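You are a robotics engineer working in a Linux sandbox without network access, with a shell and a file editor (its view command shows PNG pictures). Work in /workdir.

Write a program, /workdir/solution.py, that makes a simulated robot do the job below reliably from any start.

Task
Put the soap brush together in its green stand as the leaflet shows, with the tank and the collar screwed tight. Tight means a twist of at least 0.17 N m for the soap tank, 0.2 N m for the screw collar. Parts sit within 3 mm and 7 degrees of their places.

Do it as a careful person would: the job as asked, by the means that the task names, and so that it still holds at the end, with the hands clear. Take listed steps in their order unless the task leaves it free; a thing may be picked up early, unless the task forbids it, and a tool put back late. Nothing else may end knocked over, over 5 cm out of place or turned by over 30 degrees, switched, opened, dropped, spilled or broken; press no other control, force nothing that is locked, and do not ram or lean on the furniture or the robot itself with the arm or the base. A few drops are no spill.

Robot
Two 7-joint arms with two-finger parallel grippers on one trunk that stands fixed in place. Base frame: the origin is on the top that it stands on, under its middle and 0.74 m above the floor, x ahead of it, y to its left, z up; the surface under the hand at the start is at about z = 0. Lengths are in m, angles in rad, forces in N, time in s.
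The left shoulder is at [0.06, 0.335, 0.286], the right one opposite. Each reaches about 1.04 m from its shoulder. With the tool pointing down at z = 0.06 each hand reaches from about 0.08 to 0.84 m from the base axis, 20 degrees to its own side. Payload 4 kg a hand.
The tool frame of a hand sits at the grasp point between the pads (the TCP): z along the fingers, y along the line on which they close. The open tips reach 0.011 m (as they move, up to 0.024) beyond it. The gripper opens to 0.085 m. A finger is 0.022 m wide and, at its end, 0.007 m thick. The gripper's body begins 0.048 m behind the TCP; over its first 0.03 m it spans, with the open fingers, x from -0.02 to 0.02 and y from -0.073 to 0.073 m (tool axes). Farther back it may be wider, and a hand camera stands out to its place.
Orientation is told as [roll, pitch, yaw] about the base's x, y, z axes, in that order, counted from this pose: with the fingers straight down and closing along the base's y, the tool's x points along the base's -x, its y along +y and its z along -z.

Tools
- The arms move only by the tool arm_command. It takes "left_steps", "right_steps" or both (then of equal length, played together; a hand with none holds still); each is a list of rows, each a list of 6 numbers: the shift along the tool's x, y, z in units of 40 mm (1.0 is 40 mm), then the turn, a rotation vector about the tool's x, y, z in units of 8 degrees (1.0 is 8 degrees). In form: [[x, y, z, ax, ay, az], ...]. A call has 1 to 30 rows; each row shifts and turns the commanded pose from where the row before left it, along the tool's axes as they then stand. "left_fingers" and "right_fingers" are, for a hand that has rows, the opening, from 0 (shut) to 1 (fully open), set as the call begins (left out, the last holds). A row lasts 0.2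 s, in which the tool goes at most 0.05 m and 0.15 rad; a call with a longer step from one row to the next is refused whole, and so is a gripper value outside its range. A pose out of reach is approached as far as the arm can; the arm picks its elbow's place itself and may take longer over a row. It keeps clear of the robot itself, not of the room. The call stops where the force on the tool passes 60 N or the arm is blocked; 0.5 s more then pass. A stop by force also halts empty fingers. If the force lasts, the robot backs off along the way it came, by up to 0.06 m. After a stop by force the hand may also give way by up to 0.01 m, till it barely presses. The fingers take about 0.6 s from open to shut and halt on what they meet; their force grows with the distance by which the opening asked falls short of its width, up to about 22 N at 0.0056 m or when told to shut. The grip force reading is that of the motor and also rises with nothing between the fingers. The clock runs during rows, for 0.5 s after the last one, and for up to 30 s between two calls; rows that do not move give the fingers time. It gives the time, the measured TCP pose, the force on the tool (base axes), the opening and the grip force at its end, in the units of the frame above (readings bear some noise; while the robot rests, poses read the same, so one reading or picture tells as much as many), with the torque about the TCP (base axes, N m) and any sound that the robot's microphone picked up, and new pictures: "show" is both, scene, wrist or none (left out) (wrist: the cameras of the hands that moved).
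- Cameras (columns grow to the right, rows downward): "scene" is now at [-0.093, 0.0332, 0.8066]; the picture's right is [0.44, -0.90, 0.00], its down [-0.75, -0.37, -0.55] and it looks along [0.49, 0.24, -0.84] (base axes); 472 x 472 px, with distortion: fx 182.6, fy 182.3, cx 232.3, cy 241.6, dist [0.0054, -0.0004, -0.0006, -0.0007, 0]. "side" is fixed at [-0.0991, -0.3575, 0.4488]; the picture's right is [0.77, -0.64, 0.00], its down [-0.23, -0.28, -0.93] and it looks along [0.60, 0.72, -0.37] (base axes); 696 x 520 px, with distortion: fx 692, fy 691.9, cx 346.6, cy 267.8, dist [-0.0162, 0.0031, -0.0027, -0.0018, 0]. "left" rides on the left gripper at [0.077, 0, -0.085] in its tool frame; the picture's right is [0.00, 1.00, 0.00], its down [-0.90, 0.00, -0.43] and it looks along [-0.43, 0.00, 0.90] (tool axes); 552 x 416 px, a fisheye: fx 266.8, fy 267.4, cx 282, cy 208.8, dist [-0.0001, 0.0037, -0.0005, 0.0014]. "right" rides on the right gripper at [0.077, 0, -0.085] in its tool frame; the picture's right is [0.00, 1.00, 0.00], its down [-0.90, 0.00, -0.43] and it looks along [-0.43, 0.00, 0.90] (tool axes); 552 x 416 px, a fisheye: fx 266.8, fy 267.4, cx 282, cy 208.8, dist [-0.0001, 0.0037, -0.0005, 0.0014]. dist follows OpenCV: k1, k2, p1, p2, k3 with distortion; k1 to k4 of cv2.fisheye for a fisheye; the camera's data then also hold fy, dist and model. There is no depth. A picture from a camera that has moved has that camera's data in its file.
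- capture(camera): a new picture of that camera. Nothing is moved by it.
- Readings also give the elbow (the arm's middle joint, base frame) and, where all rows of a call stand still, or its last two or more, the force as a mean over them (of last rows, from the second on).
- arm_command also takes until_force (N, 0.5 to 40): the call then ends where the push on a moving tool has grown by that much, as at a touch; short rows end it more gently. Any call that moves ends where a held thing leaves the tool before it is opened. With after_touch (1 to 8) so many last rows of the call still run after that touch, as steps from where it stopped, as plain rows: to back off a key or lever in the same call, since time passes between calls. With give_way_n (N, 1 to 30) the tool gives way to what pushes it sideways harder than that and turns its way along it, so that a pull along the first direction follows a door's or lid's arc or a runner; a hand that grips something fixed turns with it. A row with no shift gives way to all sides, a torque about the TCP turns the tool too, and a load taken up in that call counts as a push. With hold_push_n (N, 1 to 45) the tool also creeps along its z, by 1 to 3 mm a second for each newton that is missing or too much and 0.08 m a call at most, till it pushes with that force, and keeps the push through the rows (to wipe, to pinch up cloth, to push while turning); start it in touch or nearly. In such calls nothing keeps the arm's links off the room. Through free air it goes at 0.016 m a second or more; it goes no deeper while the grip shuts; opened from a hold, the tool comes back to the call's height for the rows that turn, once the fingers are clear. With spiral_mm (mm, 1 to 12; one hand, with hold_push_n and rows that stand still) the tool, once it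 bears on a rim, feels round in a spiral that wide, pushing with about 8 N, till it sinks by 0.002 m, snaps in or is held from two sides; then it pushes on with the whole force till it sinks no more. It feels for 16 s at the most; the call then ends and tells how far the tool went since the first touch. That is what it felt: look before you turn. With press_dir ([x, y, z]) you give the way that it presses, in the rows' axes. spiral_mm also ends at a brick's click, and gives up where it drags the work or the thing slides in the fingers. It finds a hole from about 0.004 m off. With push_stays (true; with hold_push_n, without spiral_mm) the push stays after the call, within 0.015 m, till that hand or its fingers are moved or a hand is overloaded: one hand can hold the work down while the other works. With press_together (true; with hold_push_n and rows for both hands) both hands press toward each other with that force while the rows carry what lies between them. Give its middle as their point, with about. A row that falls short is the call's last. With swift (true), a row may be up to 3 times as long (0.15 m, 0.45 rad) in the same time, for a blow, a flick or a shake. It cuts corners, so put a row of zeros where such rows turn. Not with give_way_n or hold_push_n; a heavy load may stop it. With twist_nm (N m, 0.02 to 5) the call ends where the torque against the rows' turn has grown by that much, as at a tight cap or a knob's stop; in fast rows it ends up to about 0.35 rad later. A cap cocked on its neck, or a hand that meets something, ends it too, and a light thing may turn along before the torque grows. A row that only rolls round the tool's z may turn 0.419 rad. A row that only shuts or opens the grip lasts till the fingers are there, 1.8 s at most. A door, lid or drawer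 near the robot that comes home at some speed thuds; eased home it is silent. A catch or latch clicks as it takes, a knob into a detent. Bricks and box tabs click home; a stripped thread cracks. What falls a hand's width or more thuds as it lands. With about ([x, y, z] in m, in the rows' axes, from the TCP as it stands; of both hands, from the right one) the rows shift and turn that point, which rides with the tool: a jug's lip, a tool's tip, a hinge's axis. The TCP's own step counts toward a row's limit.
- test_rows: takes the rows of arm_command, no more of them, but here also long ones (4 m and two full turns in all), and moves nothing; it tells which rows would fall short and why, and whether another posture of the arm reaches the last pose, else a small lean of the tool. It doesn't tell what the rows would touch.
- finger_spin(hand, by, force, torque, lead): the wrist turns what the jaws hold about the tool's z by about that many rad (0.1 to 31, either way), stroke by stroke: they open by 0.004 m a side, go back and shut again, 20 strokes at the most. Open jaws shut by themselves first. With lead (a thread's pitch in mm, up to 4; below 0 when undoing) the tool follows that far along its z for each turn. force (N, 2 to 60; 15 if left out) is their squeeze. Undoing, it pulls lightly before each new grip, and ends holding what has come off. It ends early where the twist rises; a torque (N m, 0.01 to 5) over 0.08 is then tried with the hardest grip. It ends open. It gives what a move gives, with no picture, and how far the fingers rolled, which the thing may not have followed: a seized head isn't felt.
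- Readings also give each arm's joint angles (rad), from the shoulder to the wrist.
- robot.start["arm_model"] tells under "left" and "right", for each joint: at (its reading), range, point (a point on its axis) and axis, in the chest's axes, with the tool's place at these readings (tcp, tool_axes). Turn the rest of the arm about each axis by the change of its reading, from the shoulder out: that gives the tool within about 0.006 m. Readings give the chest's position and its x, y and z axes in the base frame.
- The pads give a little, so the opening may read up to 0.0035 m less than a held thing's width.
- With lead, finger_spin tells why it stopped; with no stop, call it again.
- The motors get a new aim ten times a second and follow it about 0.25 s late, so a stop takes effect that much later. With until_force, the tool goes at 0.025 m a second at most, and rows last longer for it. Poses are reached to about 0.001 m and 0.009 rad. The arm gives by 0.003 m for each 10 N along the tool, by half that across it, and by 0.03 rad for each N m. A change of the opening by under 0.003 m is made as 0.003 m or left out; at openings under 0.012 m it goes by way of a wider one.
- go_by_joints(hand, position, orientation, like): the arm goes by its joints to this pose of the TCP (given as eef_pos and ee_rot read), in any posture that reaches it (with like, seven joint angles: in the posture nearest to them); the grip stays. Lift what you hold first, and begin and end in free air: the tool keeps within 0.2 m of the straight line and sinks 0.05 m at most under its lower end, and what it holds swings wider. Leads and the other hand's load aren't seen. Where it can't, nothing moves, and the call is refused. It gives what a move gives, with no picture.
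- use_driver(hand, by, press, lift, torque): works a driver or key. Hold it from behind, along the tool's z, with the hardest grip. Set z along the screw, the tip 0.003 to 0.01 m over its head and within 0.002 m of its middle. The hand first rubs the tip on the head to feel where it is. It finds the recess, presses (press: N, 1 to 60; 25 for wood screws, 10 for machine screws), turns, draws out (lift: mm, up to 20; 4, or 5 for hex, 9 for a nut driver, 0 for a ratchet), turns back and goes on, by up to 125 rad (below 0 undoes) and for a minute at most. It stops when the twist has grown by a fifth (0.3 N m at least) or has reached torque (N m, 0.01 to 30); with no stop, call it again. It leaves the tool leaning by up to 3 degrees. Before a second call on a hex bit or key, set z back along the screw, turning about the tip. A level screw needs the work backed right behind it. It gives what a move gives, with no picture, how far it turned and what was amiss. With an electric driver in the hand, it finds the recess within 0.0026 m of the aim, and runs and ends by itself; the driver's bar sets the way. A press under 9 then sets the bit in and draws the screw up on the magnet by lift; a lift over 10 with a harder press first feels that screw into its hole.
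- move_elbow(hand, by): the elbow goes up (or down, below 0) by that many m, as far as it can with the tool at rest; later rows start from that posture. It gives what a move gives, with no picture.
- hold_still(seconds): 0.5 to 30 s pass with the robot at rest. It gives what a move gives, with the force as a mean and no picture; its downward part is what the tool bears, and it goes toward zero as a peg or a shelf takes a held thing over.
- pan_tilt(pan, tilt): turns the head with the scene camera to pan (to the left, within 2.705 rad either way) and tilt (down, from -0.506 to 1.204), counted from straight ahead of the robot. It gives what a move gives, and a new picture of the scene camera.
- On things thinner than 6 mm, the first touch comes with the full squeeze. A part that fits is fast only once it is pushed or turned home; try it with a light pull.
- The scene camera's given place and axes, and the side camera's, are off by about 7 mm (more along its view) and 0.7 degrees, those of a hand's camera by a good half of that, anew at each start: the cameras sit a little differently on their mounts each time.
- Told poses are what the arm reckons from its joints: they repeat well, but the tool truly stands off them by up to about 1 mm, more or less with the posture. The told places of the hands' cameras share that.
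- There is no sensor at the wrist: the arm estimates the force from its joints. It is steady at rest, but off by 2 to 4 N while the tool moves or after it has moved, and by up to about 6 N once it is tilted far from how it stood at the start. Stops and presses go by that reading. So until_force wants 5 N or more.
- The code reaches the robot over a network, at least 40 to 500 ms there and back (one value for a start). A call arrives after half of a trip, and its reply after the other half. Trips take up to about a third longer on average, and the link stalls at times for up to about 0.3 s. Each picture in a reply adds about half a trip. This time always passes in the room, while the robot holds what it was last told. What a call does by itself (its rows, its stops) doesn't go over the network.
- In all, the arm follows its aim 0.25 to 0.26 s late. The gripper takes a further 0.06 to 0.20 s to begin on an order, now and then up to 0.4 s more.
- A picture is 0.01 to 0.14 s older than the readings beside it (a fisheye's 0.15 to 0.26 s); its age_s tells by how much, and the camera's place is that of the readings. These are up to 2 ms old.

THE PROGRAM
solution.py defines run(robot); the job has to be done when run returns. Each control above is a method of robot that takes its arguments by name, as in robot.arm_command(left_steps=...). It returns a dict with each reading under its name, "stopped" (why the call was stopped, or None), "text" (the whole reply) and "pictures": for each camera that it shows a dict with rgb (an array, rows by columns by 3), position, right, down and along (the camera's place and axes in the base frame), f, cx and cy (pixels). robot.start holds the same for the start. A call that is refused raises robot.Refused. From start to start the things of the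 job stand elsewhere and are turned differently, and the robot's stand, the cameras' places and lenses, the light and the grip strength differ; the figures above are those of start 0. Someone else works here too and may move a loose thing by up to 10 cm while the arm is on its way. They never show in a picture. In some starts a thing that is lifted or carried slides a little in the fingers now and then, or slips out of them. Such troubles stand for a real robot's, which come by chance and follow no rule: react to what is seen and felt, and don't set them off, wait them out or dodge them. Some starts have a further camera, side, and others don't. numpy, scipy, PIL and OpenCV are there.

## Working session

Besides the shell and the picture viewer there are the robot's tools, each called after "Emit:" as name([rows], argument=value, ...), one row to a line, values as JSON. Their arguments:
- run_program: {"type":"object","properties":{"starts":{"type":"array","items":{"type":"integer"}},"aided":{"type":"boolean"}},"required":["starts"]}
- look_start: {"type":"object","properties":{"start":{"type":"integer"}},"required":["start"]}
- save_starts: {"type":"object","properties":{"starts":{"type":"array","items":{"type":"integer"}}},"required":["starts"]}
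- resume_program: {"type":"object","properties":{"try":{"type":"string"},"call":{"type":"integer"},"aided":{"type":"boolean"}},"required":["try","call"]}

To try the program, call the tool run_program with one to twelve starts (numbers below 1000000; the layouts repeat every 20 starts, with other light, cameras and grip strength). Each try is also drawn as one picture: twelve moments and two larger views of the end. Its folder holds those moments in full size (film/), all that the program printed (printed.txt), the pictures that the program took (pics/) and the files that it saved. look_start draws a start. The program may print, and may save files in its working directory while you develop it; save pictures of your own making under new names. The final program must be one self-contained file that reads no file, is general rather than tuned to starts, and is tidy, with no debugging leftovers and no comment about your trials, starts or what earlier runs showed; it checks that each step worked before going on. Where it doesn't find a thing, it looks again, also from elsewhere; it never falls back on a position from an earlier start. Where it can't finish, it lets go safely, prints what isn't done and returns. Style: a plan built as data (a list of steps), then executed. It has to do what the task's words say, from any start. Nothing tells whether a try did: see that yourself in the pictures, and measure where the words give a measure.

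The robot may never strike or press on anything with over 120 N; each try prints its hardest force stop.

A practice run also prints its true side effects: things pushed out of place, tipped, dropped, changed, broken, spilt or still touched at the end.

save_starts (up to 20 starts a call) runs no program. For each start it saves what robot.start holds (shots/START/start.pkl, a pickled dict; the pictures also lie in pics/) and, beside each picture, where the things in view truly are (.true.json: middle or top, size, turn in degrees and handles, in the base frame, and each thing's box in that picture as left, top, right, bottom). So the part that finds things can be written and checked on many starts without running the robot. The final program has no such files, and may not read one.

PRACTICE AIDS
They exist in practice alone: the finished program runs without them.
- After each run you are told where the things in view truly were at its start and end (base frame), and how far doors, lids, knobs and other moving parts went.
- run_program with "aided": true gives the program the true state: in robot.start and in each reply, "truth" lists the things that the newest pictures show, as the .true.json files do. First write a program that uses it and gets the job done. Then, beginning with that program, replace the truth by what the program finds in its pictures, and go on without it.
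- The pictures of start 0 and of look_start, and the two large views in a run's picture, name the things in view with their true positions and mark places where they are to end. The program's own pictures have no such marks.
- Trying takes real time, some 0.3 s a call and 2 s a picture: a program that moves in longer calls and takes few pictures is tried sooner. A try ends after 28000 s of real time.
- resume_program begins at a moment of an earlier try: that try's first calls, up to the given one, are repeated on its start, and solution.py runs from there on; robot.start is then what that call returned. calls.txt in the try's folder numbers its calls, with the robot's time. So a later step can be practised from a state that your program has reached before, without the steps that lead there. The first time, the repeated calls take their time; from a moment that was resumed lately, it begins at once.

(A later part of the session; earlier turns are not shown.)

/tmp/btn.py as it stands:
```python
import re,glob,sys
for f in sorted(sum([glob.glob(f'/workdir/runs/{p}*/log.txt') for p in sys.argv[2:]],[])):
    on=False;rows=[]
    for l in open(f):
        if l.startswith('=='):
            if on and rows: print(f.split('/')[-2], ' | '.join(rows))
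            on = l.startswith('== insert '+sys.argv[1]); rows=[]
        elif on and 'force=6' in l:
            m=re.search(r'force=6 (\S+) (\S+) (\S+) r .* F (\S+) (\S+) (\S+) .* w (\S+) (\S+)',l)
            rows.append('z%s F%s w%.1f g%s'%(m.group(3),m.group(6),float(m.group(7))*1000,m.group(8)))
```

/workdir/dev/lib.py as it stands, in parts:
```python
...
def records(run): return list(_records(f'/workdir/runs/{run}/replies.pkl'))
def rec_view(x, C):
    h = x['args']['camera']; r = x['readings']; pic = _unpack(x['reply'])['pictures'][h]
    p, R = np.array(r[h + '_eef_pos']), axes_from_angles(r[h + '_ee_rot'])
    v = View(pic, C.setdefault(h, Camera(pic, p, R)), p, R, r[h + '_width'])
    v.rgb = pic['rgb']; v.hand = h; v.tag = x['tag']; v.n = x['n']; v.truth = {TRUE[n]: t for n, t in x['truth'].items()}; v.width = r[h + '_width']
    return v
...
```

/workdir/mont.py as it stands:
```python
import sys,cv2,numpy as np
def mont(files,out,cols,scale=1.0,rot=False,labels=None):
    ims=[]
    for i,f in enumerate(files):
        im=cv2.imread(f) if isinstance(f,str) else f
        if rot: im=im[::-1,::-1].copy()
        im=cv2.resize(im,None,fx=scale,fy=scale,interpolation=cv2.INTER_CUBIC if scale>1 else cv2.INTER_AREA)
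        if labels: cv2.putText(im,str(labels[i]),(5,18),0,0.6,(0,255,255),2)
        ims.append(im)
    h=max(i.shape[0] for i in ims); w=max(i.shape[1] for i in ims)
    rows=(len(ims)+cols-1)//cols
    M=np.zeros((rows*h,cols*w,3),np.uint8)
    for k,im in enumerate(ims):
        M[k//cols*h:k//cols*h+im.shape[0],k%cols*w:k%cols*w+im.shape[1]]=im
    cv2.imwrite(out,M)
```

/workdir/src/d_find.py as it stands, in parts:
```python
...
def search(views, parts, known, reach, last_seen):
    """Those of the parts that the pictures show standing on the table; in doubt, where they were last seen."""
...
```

```bash
cd /workdir && cat runs/038_start107/log.txt | grep -v " go_ .*q3 [-0-9.]* *$" | grep -v "PIC.* find *wall [0-9]* *$" | grep -v "fit_stacked\|# sight" | awk '/^23[0-9] /{f=1} f' | cut -c1-240 | sed -n '1,52p'; echo ......; cat runs/038_start107/log.txt | grep -v " go_ .*q3 [-0-9.]* *$" | grep -v "PIC.* find *wall [0-9]* *$" | grep -v "fit_stacked\|# sight" | awk '/^51[0-9] /{f=1} f' | grep "==\|#\|PRINT\|tank(" | cut -c1-220 | head -120
```

```text
231 PIC left pick soap tank wall 435 
  # check_loose [-0.3  0.5  0. ]
232 t405 arm l 3 fingers=0.913 415.8 -11.7 84.4 r 0.002 -0.005 1.044 F 0.0 -0.9 -0.5 Tz 0.28 w 0.0784 0.1 q3 -0.042   
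233 PIC left pick soap tank wall 437 
  # check_loose [ 0.2 -0.1  0. ]
234 t408 arm l 3 force=8 fingers=0.772 415.6 -11.9 40.7 r -0.003 0.002 1.044 F -0.1 -0.5 0.5 Tz 0.14 w 0.0664 0.0 q3 -0.047   
235 t409 arm l 2 fingers=0 415.6 -11.9 40.9 r -0.003 0.002 1.044 F -0.1 -0.5 0.7 Tz 0.12 w 0.052 21.9 q3 -0.047   
236 t411 arm l 2  416.0 -12.7 116.4 r -0.003 0.004 1.044 F 0.2 -0.3 -0.8 Tz -0.07 w 0.052 21.4 q3 -0.042   tank(416,-13,102,-8,0)
== insert soap tank
237 t412 arm l 13  289.7 -3.4 148.7 r -0.009 -0.002 0.913 F -0.5 0.9 0.0 Tz 0.0 w 0.0 11.8 q3 -0.113 STOP in row 8 (left hand): the held thing left the tool  tank(407,-161,33,-121,75)
PRINT Setback: the left hand fell short of its aim (stopped in row 8 (left hand): the held thing left the tool; the commanded pose is now the measured one).
== let_go 
238 t414 arm l 2 fingers=0.165 289.6 -3.5 148.8 r -0.009 -0.002 0.913 F -0.6 0.8 -0.2 Tz -0.01 w 0.014 0.0 q3 -0.113   tank(402,-157,26,-149,90)
239 t415 arm l 1 force=20 289.7 -3.8 169.9 r -0.009 -0.002 0.913 F -0.4 -0.6 -0.5 Tz -0.19 w 0.014 0.0 q3 -0.12   
== find 
243 t424 arm l 2 fingers=1 330.0 640.0 339.7 r -0.004 -0.002 -1.74 F 0.3 -0.5 -0.4 Tz 0.04 w 0.0852 0.1 q3 0.003   
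== review_stack 
273 PIC left review_stack  wall 503 
== seek soap tank
278 PIC left seek soap tank wall 512 
283 PIC left seek soap tank wall 524 
  # judge_fallen soap tank [ 0.9 -0.2  0. ] l90 h120 0.53
  # judge_fallen soap tank [ 65.8 -95.2   0. ] l90 h-7 0.05
  # judge_fallen soap tank [ 64.7 -55.6   0. ] l90 h-90 0.04
  # search_near [ 0.9 -0.2  0. ] l90 h120
== stand_up soap tank
  # choose_lift ('left', 0.008, 0.0, -0.5, 1.07)
== pick soap tank
284 t507 arm l 2 fingers=0.918 406.2 -158.0 106.8 r 0.002 -0.002 -2.356 F -0.8 -0.6 -0.4 Tz 0.11 w 0.0784 0.1 q3 0.0   
289 PIC left pick soap tank wall 534 
  # check_loose [-0.4  0.2  0. ]
290 t515 arm l 3 fingers=0.918 399.2 -151.9 84.7 r 0.002 -0.499 -1.046 F -1.0 -0.7 0.2 Tz 0.22 w 0.0784 0.0 q3 -0.024   
291 PIC left pick soap tank wall 536 
  # check_loose [ 1.8 -0.2  0. ]
292 t516 arm l 1  401.5 -152.9 84.9 r 0.002 -0.499 -1.046 F -0.5 -0.7 -0.3 Tz 0.1 w 0.0784 0.0 q3 -0.024   
293 t519 arm l 3 force=8 fingers=0.776 400.9 -152.6 48.0 r 0.0 -0.499 -1.046 F -1.8 1.8 -0.3 Tz 0.06 w 0.0664 0.1 q3 -0.08 STOP in row 3 (left hand): force  
PRINT Setback: the fingers met something on their way to the soap tank.
== let_go 
294 t520 arm l 2 fingers=0.946 401.0 -153.3 48.0 r 0.0 -0.499 -1.046 F -2.0 0.5 -1.0 Tz 0.1 w 0.0804 0.1 q3 -0.077   
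295 t525 arm l 4 force=20 400.7 -153.5 170.7 r 0.0 -0.499 -1.046 F -0.4 -0.6 0.2 Tz -0.14 w 0.0804 0.0 q3 0.131   
== find 
300 t538 arm l 2 fingers=1 329.7 640.0 340.0 r 0.003 0.005 -1.738 F -0.2 -1.4 -0.7 Tz -0.02 w 0.0852 0.1 q3 0.04   
== review_stack 
331 PIC left review_stack  wall 610 
== seek soap tank
335 PIC left seek soap tank wall 618 
339 PIC left seek soap tank wall 628 
  # judge_fallen soap tank [-0.1 -0.2  0. ] l90 h122 0.61
  # judge_fallen soap tank [ 69.9 -52.4   0. ] l180 h-8 0.03
  # judge_fallen soap tank [ 48.9 -73.7   0. ] l90 h0 0.04
  # search_near [-0.1 -0.2  0. ] l90 h122
== stand_up soap tank
......
  # judge_fallen soap tank [ 0.8 -0.4  0. ] l90 h120 0.61
  # judge_fallen soap tank [ 66.1 -57.5   0. ] l90 h-88 0.04
  # judge_fallen soap tank [ 49.3 -73.2   0. ] l90 h0 0.04
  # search_near [ 0.8 -0.4  0. ] l90 h120
== stand_up soap tank
  # choose_lift ('left', 0.002, 4.71, 0.0, 0.0)
== pick soap tank
  # check_loose [-0.3 -0.1  0. ]
  # check_loose [ 1.  -1.2  0. ]
520 t989 arm l 2 fingers=0 403.0 -157.8 41.3 r 0.002 -0.002 -2.62 F -0.3 -0.4 0.7 Tz 0.1 w 0.0516 21.9 q3 0.023   tank(403,-158,26,-150,90)
521 t990 arm l 2  402.4 -157.8 116.3 r 0.002 -0.002 -2.62 F 0.3 -0.2 -0.4 Tz -0.09 w 0.0516 21.7 q3 0.005   tank(402,-158,101,-150,90)
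== set_down 
522 t995 arm l 12  349.5 40.1 101.2 r 0.002 0.004 -2.356 F -0.9 -1.9 0.4 Tz -0.07 w 0.0364 2.4 q3 0.073 STOP in row 12 (left hand): the held thing left the tool  tank(485,-37,30,-88,159)
PRINT Setback: the left hand fell short of its aim (stopped in row 12 (left hand): the held thing left the tool; the commanded pose is now the measured one).
== let_go 
523 t996 arm l 1  349.6 40.3 101.2 r 0.0 0.005 -2.356 F -0.7 -1.3 0.2 Tz -0.08 w 0.0 11.8 q3 0.075   tank(490,-40,26,-84,180)
== set_down 
== release 
== seek soap tank
  # search_near None
PRINT Setback: the soap tank is not where it was set down.
== let_go 
== find 
== review_stack 
== seek soap tank
  # judge_fallen soap tank [-0.1 -0.9  0. ] l180 h3 0.59
  # judge_fallen soap tank [44.3 76.   0. ] l90 h12 0.14
  # judge_fallen soap tank [47.8 65.6  0. ] l90 h-72 0.15
  # judge_fallen soap tank [ 49.9 -80.    0. ] l90 h-172 0.08
  # search_near [-0.1 -0.9  0. ] l180 h3
== stand_up soap tank
  # choose_lift ('left', 0.009, 2.88, -0.35, 1.22)
== pick soap tank
  # check_loose [-0.3 -0.8  0. ]
  # check_loose [ 1.2 -1.6  0. ]
591 t1138 arm l 2  486.4 -40.0 117.0 r 0.0 -0.351 -0.201 F 0.3 -0.9 -1.1 Tz -0.09 w 0.0516 21.9 q3 -0.033   tank(490,-41,101,-84,180)
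== set_down 
592 t1139 go_ l 0  485.8 -39.0 129.7 r 0.0 -0.349 -0.199 F -0.1 -1.3 -0.5 Tz -0.19 w 0.0516 22.1 q3 -0.047   tank(490,-40,114,-84,180)
593 t1147 go_ l 0  407.0 54.3 73.5 r -0.527 -0.33 1.97 F 1.3 -0.7 -0.2 Tz 0.09 w 0.0516 21.6 q3 -0.014   tank(414,60,60,32,151)
594 t1155 go_ l 0  398.5 88.8 130.1 r 0.002 1.222 -2.356 F -1.3 0.0 -0.5 Tz -0.43 w 0.0516 21.5 q3 0.028   tank(410,100,126,135,90)
595 t1156 go_ l 0  398.7 88.8 91.3 r 0.002 1.222 -2.356 F -0.3 0.5 -1.7 Tz -0.06 w 0.0516 22.0 q3 0.014   tank(410,100,87,135,90)
596 t1157 arm l 2  398.7 88.6 50.9 r 0.005 1.222 -2.354 F -0.3 0.6 -1.4 Tz -0.2 w 0.0516 21.7 q3 0.024   tank(410,100,47,135,90)
597 t1160 arm l 10 force=6 398.0 89.0 29.7 r 0.002 1.222 -2.356 F -0.2 0.7 -0.5 Tz -0.09 w 0.0516 21.7 q3 0.03 STOP in row 10 (left hand): force  tank(409,100,26,135,90)
== release 
598 t1161 arm l 2 fingers=0.795 398.0 89.0 29.6 r 0.002 1.222 -2.358 F -0.3 0.8 -1.2 Tz -0.13 w 0.068 0.1 q3 0.03   tank(413,96,26,135,90)
599 t1163 arm l 3  397.9 88.8 111.7 r 0.002 1.22 -2.358 F -0.2 -0.3 -1.9 Tz -0.26 w 0.068 0.0 q3 0.035   tank(413,97,26,135,90)
== seek soap tank
  # judge_fallen soap tank [-0.2 -0.3  0. ] l90 h45 0.59
  # judge_fallen soap tank [99.  85.2  0. ] l180 h2 0.05
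  # search_near [-0.2 -0.3  0. ] l90 h45
== stand_up soap tank
  # choose_lift ('left', 0.002, 3.14, 0.0, 0.0)
== pick soap tank
  # check_loose [-0.2  0.   0. ]
  # check_loose [-0.3 -0.   0. ]
614 t1193 arm l 2  411.3 95.0 116.3 r 0.002 0.0 0.785 F 0.1 -0.7 -0.2 Tz 0.04 w 0.0368 2.4 q3 -0.063 STOP in row 2 (left hand): the held thing left the tool  tank(442,134,30,170,169)
PRINT Setback: the left hand fell short of its aim (stopped in row 2 (left hand): the held thing left the tool; the commanded pose is now the measured one).
== let_go 
615 t1193 arm l 1  411.5 95.1 116.3 r 0.0 0.0 0.785 F 0.0 -0.5 -0.3 Tz 0.04 w 0.0 12.7 q3 -0.063 STOP in row 1 (left hand): the held thing left the tool  tank(448,131,30,174,160)
616 t1196 arm l 2 force=20 411.4 95.5 170.5 r 0.0 0.0 0.785 F 0.5 -1.9 -0.6 Tz -0.21 w 0.0 13.8 q3 -0.079   tank(439,129,26,175,180)
== set_down 
== release 
== seek soap tank
  # judge_fallen soap tank [-0.4 -0.1  0. ] l180 h-8 0.69
  # judge_fallen soap tank [-68.   17.5   0. ] l180 h-8 0.09
  # search_near [-0.4 -0.1  0. ] l180 h-8
== stand_up soap tank
  # choose_lift ('left', 0.008, 4.19, -0.35, 1.22)
== pick soap tank
  # check_loose [ 0.  -0.4  0. ]
  # check_loose [ 0.5 -0.2  0. ]
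639 t1238 arm l 2 fingers=0 436.7 124.4 42.3 r 0.002 -0.351 0.906 F 0.3 0.4 0.8 Tz 0.0 w 0.0508 21.8 q3 0.07   tank(440,128,26,175,180)
640 t1239 arm l 2  436.7 125.0 117.6 r 0.002 -0.349 0.908 F -0.1 0.0 0.0 Tz -0.03 w 0.0508 21.8 q3 0.003   tank(439,129,93,176,179)
== set_down 
641 t1247 go_ l 0  404.9 129.4 84.3 r -0.752 -0.143 2.491 F -0.1 -0.1 -1.0 Tz -0.03 w 0.0508 21.8 q3 0.019   tank(417,142,66,-96,136)
642 t1254 go_ l 0  399.2 88.8 91.2 r -0.007 1.218 -2.361 F 0.4 1.2 -1.2 Tz -0.18 w 0.0508 22.1 q3 0.024   tank(417,106,86,-44,91)
643 t1254 arm l 2  399.3 88.3 51.5 r -0.007 1.22 -2.363 F -0.5 0.0 -1.0 Tz -0.11 w 0.0508 21.7 q3 0.016   tank(417,106,46,-44,91)
644 t1257 arm l 10 force=6 399.1 88.0 31.3 r -0.009 1.22 -2.362 F -0.6 0.0 -0.7 Tz -0.13 w 0.0508 21.3 q3 0.021 STOP in row 10 (left hand): force  tank(416,105,26,-44,91)
== release 
645 t1258 arm l 2 fingers=0.786 399.1 88.0 31.3 r -0.007 1.22 -2.362 F -0.2 -0.1 -1.6 Tz -0.13 w 0.0672 0.1 q3 0.021   tank(416,105,26,-45,90)
== seek soap tank
  # judge_fallen soap tank [0.2 0.1 0. ] l90 h45 0.61
  # judge_fallen soap tank [82.4 68.7  0. ] l90 h0 0.07
  # search_near [0.2 0.1 0. ] l90 h45
== stand_up soap tank
  # choose_lift ('left', 0.002, 4.71, 0.0, 0.0)
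== pick soap tank
  # check_loose [-0.5 -0.3  0. ]
  # check_loose [-0.9 -0.1  0. ]
660 t1286 arm l 2 fingers=0 414.9 104.9 41.1 r -0.003 -0.002 2.358 F -0.3 -0.6 0.3 Tz 0.11 w 0.0516 21.8 q3 -0.005   tank(415,104,26,-44,90)
661 t1287 arm l 2  414.7 104.9 116.3 r -0.003 -0.002 2.358 F -0.6 0.6 -2.2 Tz -0.17 w 0.0516 22.6 q3 -0.012   tank(415,104,101,-44,90)
== set_down 
662 t1289 arm l 3  379.6 70.1 100.5 r -0.003 -0.002 2.358 F -0.2 0.0 -0.5 Tz 0.1 w 0.0516 22.0 q3 -0.014   tank(380,70,85,-44,90)
663 t1290 arm l 1  379.9 69.7 61.2 r -0.003 -0.002 2.358 F -0.4 -0.1 0.8 Tz 0.02 w 0.0516 21.5 q3 -0.014   tank(380,69,46,-44,90)
664 t1293 arm l 10 force=6 380.3 69.7 41.1 r -0.003 -0.002 2.358 F -0.7 -0.7 1.4 Tz 0.04 w 0.0516 21.6 q3 -0.014 STOP in row 10 (left hand): force  tank(381,69,26,-44,90)
== release 
== seek soap tank
  # judge_fallen soap tank [ 0.1 -0.1  0. ] l90 h45 0.70
  # search_near [ 0.1 -0.1  0. ] l90 h45
== stand_up soap tank
  # choose_lift ('left', 0.002, 4.71, 0.0, 0.0)
== pick soap tank
  # check_loose [-0.6 -0.3  0. ]
  # check_loose [-0.2 -0.2  0. ]
678 t1318 arm l 2  380.2 69.0 116.3 r 0.0 0.002 2.358 F 0.0 0.1 -0.2 Tz -0.1 w 0.0516 22.0 q3 0.002   tank(380,69,100,-44,90)
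== set_down 
679 t1320 arm l 1  379.5 69.5 100.9 r 0.0 0.0 2.358 F -1.4 -0.6 -0.8 Tz 0.04 w 0.0516 21.8 q3 0.002   tank(380,69,85,-44,90)
680 t1321 arm l 1  379.7 69.5 61.2 r 0.0 0.0 2.358 F 0.1 -0.8 -0.8 Tz -0.02 w 0.0516 21.7 q3 0.0   tank(380,69,45,-44,90)
681 t1324 arm l 10 force=6 380.4 69.9 41.4 r 0.0 0.0 2.358 F 0.6 0.8 0.6 Tz 0.0 w 0.0516 21.8 q3 -0.002 STOP in row 10 (left hand): force  tank(381,70,26,-44,90)
== release 
682 t1325 arm l 2 fingers=0.795 380.5 69.9 41.4 r 0.0 0.0 2.358 F 1.0 0.2 0.0 Tz -0.02 w 0.068 0.0 q3 -0.002   tank(380,69,26,-45,90)
== seek soap tank
  # judge_fallen soap tank [0.3 0.5 0. ] l90 h45 0.70
  # search_near [0.3 0.5 0. ] l90 h45
== stand_up soap tank
  # choose_lift ('left', 0.002, 4.71, 0.0, 0.0)
== pick soap tank
  # check_loose [0.2 0.7 0. ]
  # check_loose [ 1.4 -0.3  0. ]
695 t1350 arm l 2 fingers=0 381.6 68.7 40.7 r 0.003 0.0 2.353 F -0.1 -0.5 -0.3 Tz 0.14 w 0.0516 22.2 q3 0.009   tank(380,70,26,-45,90)
```

```bash
cd /workdir && cat > /tmp/drops.py <<'EOF'
import re,glob,sys
for f in sorted(sum([glob.glob(f'/workdir/runs/{p}*/log.txt') for p in sys.argv[1:]],[])):
    L=open(f).read().split('\n'); tag=''; last={}
    for i,l in enumerate(L):
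        if l.startswith('==') and len(l.split())>2: tag=l[3:]
        if 'left the tool' in l and not l.startswith('PRINT') and not ' arm l 1 ' in l and not ' arm r 1 ' in l:
            name=tag.split()[-1]; end=None
            for m in L[i:i+14]:
                x=re.findall(name+r'\(([-\d,.]+)\)',m)
                if x: end=x[-1]
                if m.startswith('== pick'): break
            m=re.search(r'(\S+) (\S+) (\S+) r \S+ \S+ \S+ F',l)
            print(f.split('/')[-2],l.split()[0],l.split()[2],tag,'tcp',m.groups(),'->',end,'stand',last.get('stand'))
        for n,x in re.findall(r'(\w+)\(([-\d,.]+)\)',l): last[n]=x
EOF
python /tmp/drops.py 02 03; grep -B12 "did not close on the soap valve" runs/038_start92/log.txt | cut -c1-220;  grep -B28 "binds" runs/038_start103/log.txt | cut -c1-200
```

```text
47 t83 arm r 2 fingers=0.469 243.2 163.3 133.3 r -0.002 0.002 -2.882 F -0.6 -0.9 2.3 Tz 0.01 w 0.0401 0.0 q3 -0.016   
48 t85 go_ r 0  257.9 282.4 126.8 r -0.002 0.002 -2.88 F 0.5 -1.4 2.5 Tz 0.08 w 0.0401 0.1 q3 -0.003   
49 t87 go_ r 0  247.7 356.1 109.5 r -0.002 0.002 -2.882 F 1.6 -0.9 2.5 Tz 0.02 w 0.0401 0.0 q3 0.009   
50 PIC right pick soap valve wall 101 
  # check_loose [ 0.6  0.1 -0.7]
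51 t88 arm r 3 fingers=0.469 249.0 356.0 61.2 r 0.002 0.0 -2.88 F 0.1 1.0 4.3 Tz -0.02 w 0.0401 0.1 q3 0.009   valve(256,327,13,57,2)
52 PIC right pick soap valve wall 104 valve(258,318,13,57,0)
  # check_loose [-2.7 31.7 -0.7]
53 t89 arm r 1  254.6 349.4 60.7 r 0.0 0.0 -2.88 F 0.8 -1.2 3.4 Tz -0.01 w 0.0401 0.1 q3 0.007   valve(267,287,13,53,0)
54 t91 arm r 2 force=8 fingers=0.328 255.5 349.4 35.1 r 0.0 0.0 -2.88 F -0.8 0.8 4.2 Tz 0.15 w 0.0279 0.1 q3 0.007   
55 t92 arm r 2 fingers=0 255.5 349.4 35.0 r 0.0 0.0 -2.88 F -0.9 0.8 4.2 Tz 0.14 w 0.0 33.4 q3 0.007   
56 t94 arm r 4 fingers=0 255.5 349.5 35.1 r 0.0 0.0 -2.88 F -0.8 0.8 4.2 Tz 0.16 w 0.0 34.1 q3 0.007   
PRINT Setback: the fingers did not close on the soap valve.
136 t227 arm l 6 nm=0.6 368.3 137.7 89.0 r -0.002 -0.005 -2.307 F -0.5 2.3 -0.1 Tz -0.41 w 0.0512 38.2 q3 -0.098 STOP in row 3 (left hand): the torque grew by the amount asked  head(367,137,25,39,0) v
137 t229 arm l 5 nm=0.6 368.3 137.7 88.8 r -0.002 -0.005 -2.974 F -0.9 2.2 0.0 Tz 0.09 w 0.0512 39.1 q3 -0.271   stand(367,137,11,128,0) head(367,137,25,38,0) valve(368,137,47,-116,0) spring(368,136,6
  # twist -0.49 [0, 0, 0, 0, 0, 125]
138 t232 arm l 9 fingers=0.772 368.6 137.8 89.0 r 0.0 0.0 -1.882 F -3.4 1.6 0.8 Tz -0.11 w 0.0664 0.1 q3 0.024   head(368,137,25,38,0) tank(368,137,65,-47,0)
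  # twist -0.49 [0, 0, 0, 0, 0, 125]
139 t234 arm l 9 nm=0.6 fingers=0 368.7 137.8 89.2 r -0.003 0.0 -1.962 F -3.3 2.6 1.1 Tz -0.34 w 0.0512 39.4 q3 0.007 STOP in row 3 (left hand): the torque grew by the amount asked  head(368,137,25,37
140 t237 arm l 8 nm=0.6 369.2 137.0 88.7 r -0.003 -0.002 -2.758 F -2.0 2.0 2.0 Tz -0.36 w 0.0512 39.5 q3 -0.202 STOP in row 8 (left hand): the torque grew by the amount asked  head(368,137,25,36,0) va
141 t238 arm l 2 nm=0.6 369.3 137.0 88.6 r -0.003 -0.002 -2.976 F -1.8 1.6 1.3 Tz -0.12 w 0.0512 38.9 q3 -0.258   head(368,137,25,35,0) valve(369,137,47,-118,0) piston(369,136,80,-79,0) tank(368,137,6
  # twist -0.58 [0, 0, 0, 0, 0, 187]
142 t240 arm l 9 fingers=0.772 369.5 137.1 88.7 r 0.002 0.0 -1.876 F -1.9 0.6 1.7 Tz 0.03 w 0.0664 0.1 q3 0.066   head(368,137,25,36,0)
  # twist -0.64 [0, 0, 0, 0, 0, 187]
143 t244 arm l 9 nm=0.6 fingers=0 369.4 137.0 88.5 r 0.0 -0.002 -2.978 F -2.9 1.7 0.9 Tz -0.05 w 0.0516 40.6 q3 -0.257   stand(367,137,11,127,0) tank(369,137,64,-177,0)
  # twist -0.61 [0, 0, 0, 0, 0, 249]
144 t247 arm l 9 fingers=0.772 368.7 137.0 88.7 r 0.0 0.0 -1.873 F -1.9 1.2 0.9 Tz -0.1 w 0.0656 0.1 q3 0.072   tank(368,137,64,-177,0)
  # twist -0.66 [0, 0, 0, 0, 0, 249]
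145 t248 arm l 9 nm=0.6 fingers=0 369.3 136.8 89.0 r -0.002 -0.001 -2.066 F -3.3 1.2 1.3 Tz -0.36 w 0.052 40.7 q3 -0.002 STOP in row 4 (left hand): the torque grew by the amount asked  head(369,137,25
146 t251 arm l 7 nm=0.6 369.5 136.6 88.5 r 0.0 -0.002 -2.976 F -0.9 0.2 1.6 Tz -0.02 w 0.052 40.3 q3 -0.246   stand(368,137,11,127,0) head(369,136,25,34,0) valve(370,136,47,-120,0) spring(370,136,63,-
  # twist -0.19 [0, 0, 0, 0, 0, 311]
147 t254 arm l 9 fingers=0.772 369.4 137.1 88.7 r 0.004 0.002 -1.882 F 0.1 2.5 0.0 Tz -0.1 w 0.066 0.0 q3 0.051   head(369,137,25,34,0) valve(369,137,47,-119,0) piston(369,136,80,-80,0) tank(369,137,6
  # twist -0.66 [0, 0, 0, 0, 0, 311]
148 t256 arm l 9 nm=0.6 fingers=0 369.8 136.5 88.8 r 0.002 0.0 -2.159 F -1.2 2.0 1.4 Tz -0.38 w 0.052 40.7 q3 -0.023 STOP in row 5 (left hand): the torque grew by the amount asked  head(369,136,25,34,
149 t257 arm l 6 nm=0.6 370.3 136.3 88.8 r 0.003 0.0 -2.292 F -0.5 2.2 0.2 Tz -0.33 w 0.052 40.9 q3 -0.054 STOP in row 3 (left hand): the torque grew by the amount asked  stand(369,137,11,126,0) head(
150 t259 arm l 6 nm=0.6 370.5 136.2 88.4 r 0.002 -0.002 -2.974 F -2.2 0.6 0.8 Tz 0.31 w 0.052 39.9 q3 -0.239   stand(369,136,11,126,0) head(370,136,25,31,0) valve(370,136,47,-122,0) spring(370,135,63,
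  # twist 0.32 [0, 0, 0, 0, 0, 373]
151 t260 hol r 0 seconds=0.5 364.2 131.9 43.3 r -0.002 1.187 -2.594 F -1.8 1.3 -2.2 Tz -0.23 w 0.0528 40.3 q3 -0.038   spring(370,135,63,-106,0) piston(370,135,80,-83,0)
  # twist 0.24 [0, 0, 0, 0, 0, 373]
152 t261 hol r 0 seconds=0.5 364.2 131.9 43.3 r -0.002 1.187 -2.594 F -1.6 1.1 -2.4 Tz -0.2 w 0.0528 40.1 q3 -0.038   
  # twist 0.21 [0, 0, 0, 0, 0, 373]
PRINT Setback: the soap tank binds before it is down.Traceback (most recent call last):
  File "/tmp/drops.py", line 7, in <module>
    name=tag.split()[-1]; end=None
         ~~~~~~~~~~~^^^^
IndexError: list index out of range
```

```bash
cd /workdir && cat dev/lib.py dev/qlib.py | head -150; ls runs/038_start107/pics | sed -n 1,200p | tr '\n' ' '
```

```text
import glob, pickle, sys, os
sys.path.insert(0, '/workdir')
from mont import mont
for f in sorted(glob.glob('/workdir/src/[a-z]_*.py')):
    exec(compile(open(f).read(), f, 'exec'))
TRUE = dict(zip(["brush stand","bristle head","soap valve","pump spring","pump piston","soap tank","pump button","screw collar"], PARTS))
def true_things(t):
    return {TRUE[x['name']]: standing(TRUE[x['name']], x['centre'], x['foot_top_z'][0]) for x in (t or []) if x['name'] in TRUE}
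def survey_views(s):
    S = pickle.load(open(f'/workdir/runs/020_start{s}/survey.pkl', 'rb'))
    V = []; T = {}; C = {}
    for x in S:
        T.update(true_things(x['truth']))
        if x['hand'] == 'scene': continue
        p, R = np.array(x['pos']), axes_from_angles(x['rot']); v = View(x['pic'], C.setdefault(x['hand'], Camera(x['pic'], p, R)), p, R, 0.0851)
        v.rgb = x['pic']['rgb']; v.hand = x['hand']; V.append(v)
    return V, T
SS = [0,1,2,4,5,7,8,10,12,14,15,17]
def height_picture(room, things):
    im = cv2.applyColorMap((room.heights / 0.28 * 255).astype(np.uint8), cv2.COLORMAP_TURBO)
    im = cv2.resize(im, None, fx=3, fy=3, interpolation=cv2.INTER_NEAREST)
    for t in things:
        cv2.circle(im, (int((t.foot[1] - room.Y[0]) / room.CELL * 3 + 1.5), int((t.foot[0] - room.X[0]) / room.CELL * 3 + 1.5)), int(t.part.radius / room.CELL * 3), (255, 255, 255), 1)
    return im[::-1, ::-1].copy()
exec(open('/workdir/dev/recorder.py').read())
def records(run): return list(_records(f'/workdir/runs/{run}/replies.pkl'))
def rec_view(x, C):
    h = x['args']['camera']; r = x['readings']; pic = _unpack(x['reply'])['pictures'][h]
    p, R = np.array(r[h + '_eef_pos']), axes_from_angles(r[h + '_ee_rot'])
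    v = View(pic, C.setdefault(h, Camera(pic, p, R)), p, R, r[h + '_width'])
    v.rgb = pic['rgb']; v.hand = h; v.tag = x['tag']; v.n = x['n']; v.truth = {TRUE[n]: t for n, t in x['truth'].items()}; v.width = r[h + '_width']
    return v
def true_thing(part, x):
    return Thing(part, np.array(x['centre']) - UP * part.height / 2, UP)
def crop(v, point, half, scale, draw=None):
    c = np.round(v.project(np.array(point))).astype(int)
    im = cv2.copyMakeBorder(v.rgb[..., ::-1].copy(), 400, 400, 400, 400, cv2.BORDER_CONSTANT)
    c = np.clip(c, -200, 700)
    im = im[c[1] + 400 - half:c[1] + 400 + half, c[0] + 400 - half:c[0] + 400 + half]
    im = cv2.resize(im, None, fx=scale, fy=scale, interpolation=cv2.INTER_CUBIC)
    for pts, col in draw or ():
        for p in (pts - c + half + 0.5) * scale - 0.5:
            cv2.circle(im, (int(round(p[0])), int(round(p[1]))), 1, col, -1)
    return im
def best_offset(sk, reach, step=1.0):
    g=np.arange(-reach,reach+1e-6,step); G=np.dstack(np.meshgrid(g,g)).reshape(-1,2)
    o=G[np.argmax(sk.strength(sk.pixels+G[:,None]))]
    for st in (0.4,0.12):
        g=np.arange(-3,4)*st; G=o+np.dstack(np.meshgrid(g,g)).reshape(-1,2)
        o=G[np.argmax(sk.strength(sk.pixels+G[:,None]))]
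    return o, sk.agreement((sk.pixels+o)[None])[0]
import time
def run_survey(run):
    C={}; R=[x for x in records(run) if x['name']=='capture']; V=[rec_view(x, C) for x in R[:10]]
    return V,{p:true_thing(p,t) for p,t in V[-1].truth.items()}
LAY={s:f'026_start{s}' for s in (1,2,3,7)}; LAY.update({s%20:f'027_start{s}' for s in (6,9,11,13,16,18,19,32)})
def all_surveys():
    for s in range(20):
        yield (s,*(run_survey(LAY[s]) if s in LAY else survey_views(s)))
def do_survey(V):
    calibrate(V,[])
    F=search(V,[p for p in PARTS if p.radius>0.012],[],0.01)
    calibrate(V,list(F.values()))
    F.update(search(V,[p for p in PARTS if p not in F],list(F.values()),0.004))
    return F
exec(open('/workdir/dev/lib.py').read())
def load(run):
    C={}; V=[rec_view(x,C) for x in records(run) if x['name']=='capture']
    do_survey(V[:10])
    for v in V: v.remount()
    return V
def show(t): return '(%.0f,%.0f) l%.0f h%.0f'%(*(t.middle[:2]*1000),math.degrees(t.lean),math.degrees(t.heading))
000_left.json 000_left.png 000_right.json 000_right.png 000_scene.json 000_scene.png 000_side.json 000_side.png 003_left.json 003_left.png 007_left.json 007_left.png 010_right.json 010_right.png 012_right.json 012_right.png 015_right.json 015_right.png 017_right.json 017_right.png 021_right.json 021_right.png 026_left.json 026_left.png 030_left.json 030_left.png 034_left.json 034_left.png 038_left.json 038_left.png 040_left.json 040_left.png 046_left.json 046_left.png 053_left.json 053_left.png 058_left.json 058_left.png 060_left.json 060_left.png 076_left.json 076_left.png 080_left.json 080_left.png 084_right.json 084_right.png 086_right.json 086_right.png 089_right.json 089_right.png 091_right.json 091_right.png 095_right.json 095_right.png 098_left.json 098_left.png 103_left.json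 103_left.png 107_left.json 107_left.png 110_left.json 110_left.png 114_left.json 114_left.png 117_left.json 117_left.png 120_left.json 120_left.png 122_left.json 122_left.png 128_left.json 128_left.png 134_left.json 134_left.png 138_left.json 138_left.png 140_left.json 140_left.png 146_left.json 146_left.png 151_left.json 151_left.png 156_left.json 156_left.png 158_left.json 158_left.png 172_left.json 172_left.png 175_left.json 175_left.png 179_right.json 179_right.png 181_right.json 181_right.png 183_right.json 183_right.png 185_right.json 185_right.png 189_right.json 189_right.png 193_left.json 193_left.png 197_left.json 197_left.png 201_left.json 201_left.png 204_left.json 204_left.png 207_left.json 207_left.png 210_left.json 210_left.png 213_left.json 213_left.png 215_left.json 215_left.png 221_left.json 221_left.png 226_left.json 226_left.png 236_left.json 236_left.png 239_left.json 239_left.png 242_right.json 242_right.png 245_right.json 245_right.png 247_right.json 247_right.png 249_right.json 249_right.png 252_right.json 252_right.png 256_left.json 256_left.png 261_left.json 261_left.png 264_left.json 264_left.png 267_left.json 267_left.png 270_left.json 270_left.png 273_left.json 273_left.png 287_left.json 287_left.png 289_left.json 289_left.png 293_right.json 293_right.png 295_right.json 295_right.png 298_right.json 298_right.png 300_right.json 300_right.png 303_right.json 303_right.png 306_left.json 306_left.png 309_left.json 309_left.png 312_left.json 312_left.png 316_left.json 316_left.png 321_left.json 321_left.png 327_left.json 327_left.png 333_left.json 333_left.png 335_left.json 335_left.png 348_left.json 348_left.png 350_left.json 350_left.png 353_right.json 353_right.png 356_right.json 356_right.png 358_right.json 358_right.png 360_right.json 360_right.png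 363_right.json 363_right.png 368_left.json 368_left.png 371_left.json 371_left.png 375_left.json 375_left.png 378_left.json 378_left.png 382_left.json 382_left.png 
```

```bash
cd /workdir && sed -i 's/name=tag.split()\[-1\]; end=None/name=(tag.split() or ["x"])[-1]; end=None/' /tmp/drops.py && python /tmp/drops.py 02 03; grep -h "slid in" -c runs/03[5-8]*/log.txt | tr '\n' ' '; python - <<'EOF'
exec(open('/workdir/dev/lib.py').read())
R=[x for x in records('038_start107') if x['name']=='capture' and x['n'] in (278,283,289,291)]
C={}
ims=[rec_view(x,C).rgb[...,::-1] for x in R]
cv2.imwrite('/tmp/a.png',np.vstack([np.hstack(ims[:2]),np.hstack(ims[2:])]))
EOF
```

```text
026_start1 226 go_  tcp ('729.3', '25.1', '455.2') -> None stand 355,30,11,89,0
030_start42 200 arm pick pump button tcp ('227.0', '46.0', '31.7') -> 220,286,97,64,0 stand 220,286,11,131,0
030_start48 91 go_ insert pump piston tcp ('320.0', '331.2', '123.5') -> 249,197,14,99,0 stand 163,209,11,-77,0
030_start51 84 go_ insert pump piston tcp ('272.2', '243.3', '124.2') -> 247,343,14,-68,0 stand 186,262,11,-2,0
030_start54 223 go_ insert screw collar tcp ('226.3', '-68.1', '108.0') -> 224,-78,7,156,0 stand 216,183,11,-4,0
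030_start57 103 go_ insert pump spring tcp ('344.8', '60.9', '116.0') -> 459,145,6,129,90 stand 462,207,11,-2,0
032_start46 169 go_ pick screw collar tcp ('321.3', '84.8', '78.5') -> 265,97,7,131,180 stand 376,261,11,-146,0
0 0 0 1 0 0 3 0 0 0 1 0 0 0 0 0 0 0 0 0 1 0 0 0 0 0 0 0 0 0 0 0 0 0 0 0 0 0 0 0 0 0 0 Traceback (most recent call last):
  File "/tmp/drops.py", line 13, in <module>
    print(f.split('/')[-2],l.split()[0],l.split()[2],tag,'tcp',m.groups(),'->',end,'stand',last.get('stand'))
                                                               ^^^^^^^^
AttributeError: 'NoneType' object has no attribute 'groups'
```

View /tmp/a.png

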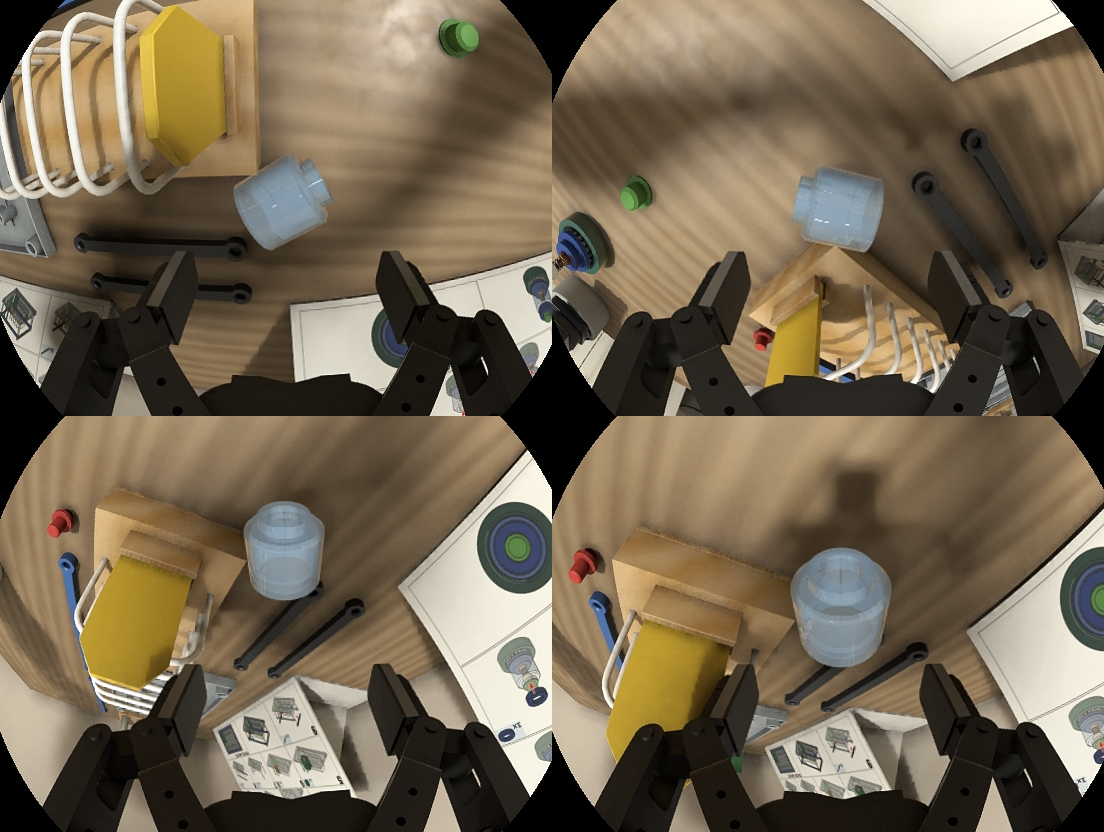

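```bash
cd /workdir && sed -i 's/m.groups()/m and m.groups()/' /tmp/drops.py && python /tmp/drops.py 03 | cut -c1-200; for f in runs/03[5-8]*/log.txt; do echo -n "$(basename $(dirname $f) | sed s/_start/:/)="$(grep -c "^PRINT.*\(left the tool\|slipped out\)" $f)/$(grep -c "^PRINT.*slid in" $f)/$(grep -c "^PRINT.*not where it stood" $f) " "; done
```

```text
030_start42 200 arm pick pump button tcp ('227.0', '46.0', '31.7') -> 220,286,97,64,0 stand 220,286,11,131,0
030_start48 91 go_ insert pump piston tcp ('320.0', '331.2', '123.5') -> 249,197,14,99,0 stand 163,209,11,-77,0
030_start51 84 go_ insert pump piston tcp ('272.2', '243.3', '124.2') -> 247,343,14,-68,0 stand 186,262,11,-2,0
030_start54 223 go_ insert screw collar tcp ('226.3', '-68.1', '108.0') -> 224,-78,7,156,0 stand 216,183,11,-4,0
030_start57 103 go_ insert pump spring tcp ('344.8', '60.9', '116.0') -> 459,145,6,129,90 stand 462,207,11,-2,0
032_start46 169 go_ pick screw collar tcp ('321.3', '84.8', '78.5') -> 265,97,7,131,180 stand 376,261,11,-146,0
032_start46 FAILED right pick screw collar tcp None -> None stand 376,261,11,-146,0
033_start66 214 arm pick pump button tcp ('401.5', '55.8', '29.4') -> 401,64,10,112,0 stand 376,261,11,-146,0
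033_start66 215 arm pick pump button tcp ('401.4', '55.4', '105.2') -> 401,64,10,112,0 stand 376,261,11,-146,0
034_start76 610 arm pick pump button tcp ('380.0', '69.9', '30.8') -> 432,190,96,-116,0 stand 430,189,11,-76,0
035_start82 69 arm insert pump spring tcp ('336.8', '274.8', '119.8') -> 363,275,13,163,0 stand 220,286,11,130,0
036_start91 317 arm pick bristle head tcp ('265.2', '99.6', '95.8') -> None stand 186,262,11,-2,0
037_start105 135 arm insert pump piston tcp ('335.3', '215.2', '136.5') -> 441,273,9,15,105 stand 193,65,11,-75,0
038_start103 268 arm insert pump button tcp ('479.7', '5.9', '129.3') -> 486,-20,10,-53,0 stand 369,136,11,126,0
038_start107 52 arm insert soap valve tcp ('292.7', '184.2', '110.5') -> 301,207,13,-164,0 stand 151,18,11,-176,0
038_start107 237 arm insert soap tank tcp ('289.7', '-3.4', '148.7') -> 402,-157,26,-149,90 stand 151,18,11,-176,0
038_start107 522 arm pick soap tank tcp ('349.5', '40.1', '101.2') -> 490,-40,26,-84,180 stand 151,18,11,-176,0
038_start107 614 arm pick soap tank tcp ('411.3', '95.0', '116.3') -> 439,129,26,175,180 stand 151,18,11,-176,0
038_start108 108 go_ insert bristle head tcp ('157.0', '184.7', '249.5') -> 163,213,28,-77,170 stand 163,209,11,-77,0
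038_start109 36 arm insert bristle head tcp ('402.7', '243.2', '103.1') -> 504,278,27,-7,87 stand 414,328,11,-69,0
038_start109 122 go_ pick bristle head tcp ('256.6', '215.5', '87.6') -> 377,222,19,-85,180 stand 414,328,11,-69,0
038_start109 269 arm insert soap valve tcp ('381.0', '302.7', '110.3') -> 294,344,7,104,90 stand 414,328,11,-69,0
038_start113 34 arm pick bristle head tcp ('359.7', '256.6', '116.7') -> 453,198,27,-41,87 stand 465,295,11,-95,0
038_start113 262 arm insert pump button tcp ('402.2', '5.5', '118.9') -> 381,-31,10,147,0 stand 466,295,11,-95,0
038_start115 60 arm pick soap valve tcp ('454.4', '179.7', '110.1') -> 440,178,7,-76,90 stand 337,-42,11,-22,0
035:80=0/0/1  035:81=0/0/0  035:82=1/0/0  035:83=0/1/1  035:84=0/0/0  035:85=0/0/0  035:86=0/3/0  035:87=0/0/1  035:89=0/0/0  035:90=0/0/0  036:57=0/1/0  036:88=0/0/1  036:91=1/0/1  036:92=0/0/1  036:93=0/0/0  036:94=0/0/0  036:95=0/0/0  036:96=0/0/1  036:97=0/0/0  036:98=0/0/1  036:99=0/1/0  037:100=0/0/0  037:101=0/0/0  037:103=0/0/0  037:104=0/0/0  037:105=1/0/1  037:106=0/0/1  037:82=0/0/0  037:91=0/0/1  037:92=0/0/0  037:95=0/0/1  038:103=1/0/1  038:107=4/0/0  038:108=1/0/1  038:109=3/0/1  038:110=0/0/0  038:111=0/0/0  038:112=0/0/0  038:113=2/0/0  038:114=0/0/0  038:115=1/0/0  038:92=0/0/0  038:95=0/0/0  
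```

```bash
cd /workdir && python /tmp/btn.py "pump button" 038 | cut -c1-200; cat > /tmp/high.py <<'EOF'
import re,glob,sys
n=0;H=[]
for f in sorted(sum([glob.glob(f'/workdir/runs/{p}*/log.txt') for p in sys.argv[1:]],[])):
    on=False;zs=[];hop=0
    for l in open(f):
        if l.startswith('=='):
            if on and zs:
                n+=1
                if max(zs)>200 or hop: H.append((f.split('/')[-2],tag,round(max(zs)),hop))
            on=l.startswith(('== insert','== set_down')); zs=[];hop=0; tag=l[3:].strip()
        elif on:
            m=re.search(r'(\S+) r \S+ \S+ \S+ F',l)
            if m: zs.append(float(m.group(1))); hop+=' go_ ' in l
print(n,len(H))
for h in H: print(*h)
EOF
python /tmp/high.py 035 036 037 038; cat dev/lay.py; cat dev/ed.py
```

```text
038_start103 z118.8 F0.5 w20.0 g4.8
038_start109 z118.8 F-0.1 w20.3 g3.5
038_start110 z119.1 F1.0 w19.9 g4.1
038_start111 z118.9 F4.6 w20.5 g4.2
038_start112 z123.5 F2.4 w20.0 g4.0 | z118.2 F3.7 w20.0 g4.3
038_start113 z118.8 F3.1 w20.0 g3.7
038_start115 z118.6 F-0.2 w20.3 g3.4
038_start92 z119.1 F5.1 w19.7 g4.4
038_start95 z118.7 F0.4 w20.1 g4.9
331 32
035_start80 insert screw collar 162 1
035_start84 insert bristle head 130 4
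035_start85 insert bristle head 105 2
035_start85 insert screw collar 162 1
035_start86 insert bristle head 94 1
035_start86 insert soap valve 280 3
035_start87 insert bristle head 94 1
035_start90 insert bristle head 104 2
036_start88 insert bristle head 108 3
036_start88 insert pump piston 214 0
036_start91 set_down 92 2
036_start94 insert screw collar 161 3
036_start98 insert bristle head 134 4
036_start98 insert soap valve 110 2
037_start100 insert screw collar 162 1
037_start104 insert bristle head 131 4
037_start105 set_down 170 5
037_start105 insert screw collar 162 1
037_start106 insert bristle head 93 1
037_start95 insert pump piston 132 2
038_start107 insert bristle head 93 1
038_start107 set_down 130 4
038_start107 set_down 91 2
038_start108 insert bristle head 398 4
038_start109 set_down 102 1
038_start109 set_down 88 2
038_start109 set_down 92 2
038_start109 set_down 130 5
038_start109 set_down 82 2
038_start110 insert bristle head 104 2
038_start115 set_down 340 5
038_start115 insert pump piston 132 2

def meddle(R):
    """lays the parts down (some on their heads) before the job begins"""
    global PLAN
    def lay(job, part):
        thing = job.things[part]; rig = job.rig
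        if not thing.lean:
            opts = [(m, arm, h) for arm in rig.arms for m, h, q in ways(arm, lambda h: pick_poses(thing, h, -0.33), [part])]
            m, arm, h = max(opts, key=lambda o: o[0] - 0.002 * o[1].parked)
            poses = lambda t: pick_poses(t, h, -0.33)
        elif thing.lies:
            opts = [(g, arm) for arm in rig.arms for q, g in [follow(arm, fallen_poses(thing, math.pi, -0.33), [part])] if q]
            if not opts: return
            m, arm = max(opts, key=lambda o: o[0]); poses = lambda t: fallen_poses(t, math.pi, -0.33)
        else: return
        if m < 0.002: return
        job.pick(arm, part, -0.33, poses); job.set_down(arm, FLATTEST)
    Job.lay = Job.flip = lay
    ATTEMPTS.update(lay=2, flip=2); globals()['CAP'] = 1700
    flips = (BUTTON, COLLAR, PISTON)
    PLAN = [s for verb, p in PLAN for s in ([('lay', p)] + [('flip', p)] * (p in flips)) * (verb == 'fit') + [(verb, p)]]
def sub(f,a,b):
    s=open(f).read(); assert s.count(a)==1,(f,a,s.count(a)); open(f,'w').write(s.replace(a,b))
def between(f,a,b,new):
    s=open(f).read(); i=s.index(a); j=s.index(b,i) if b else len(s); open(f,'w').write(s[:i]+new+s[j:])
```

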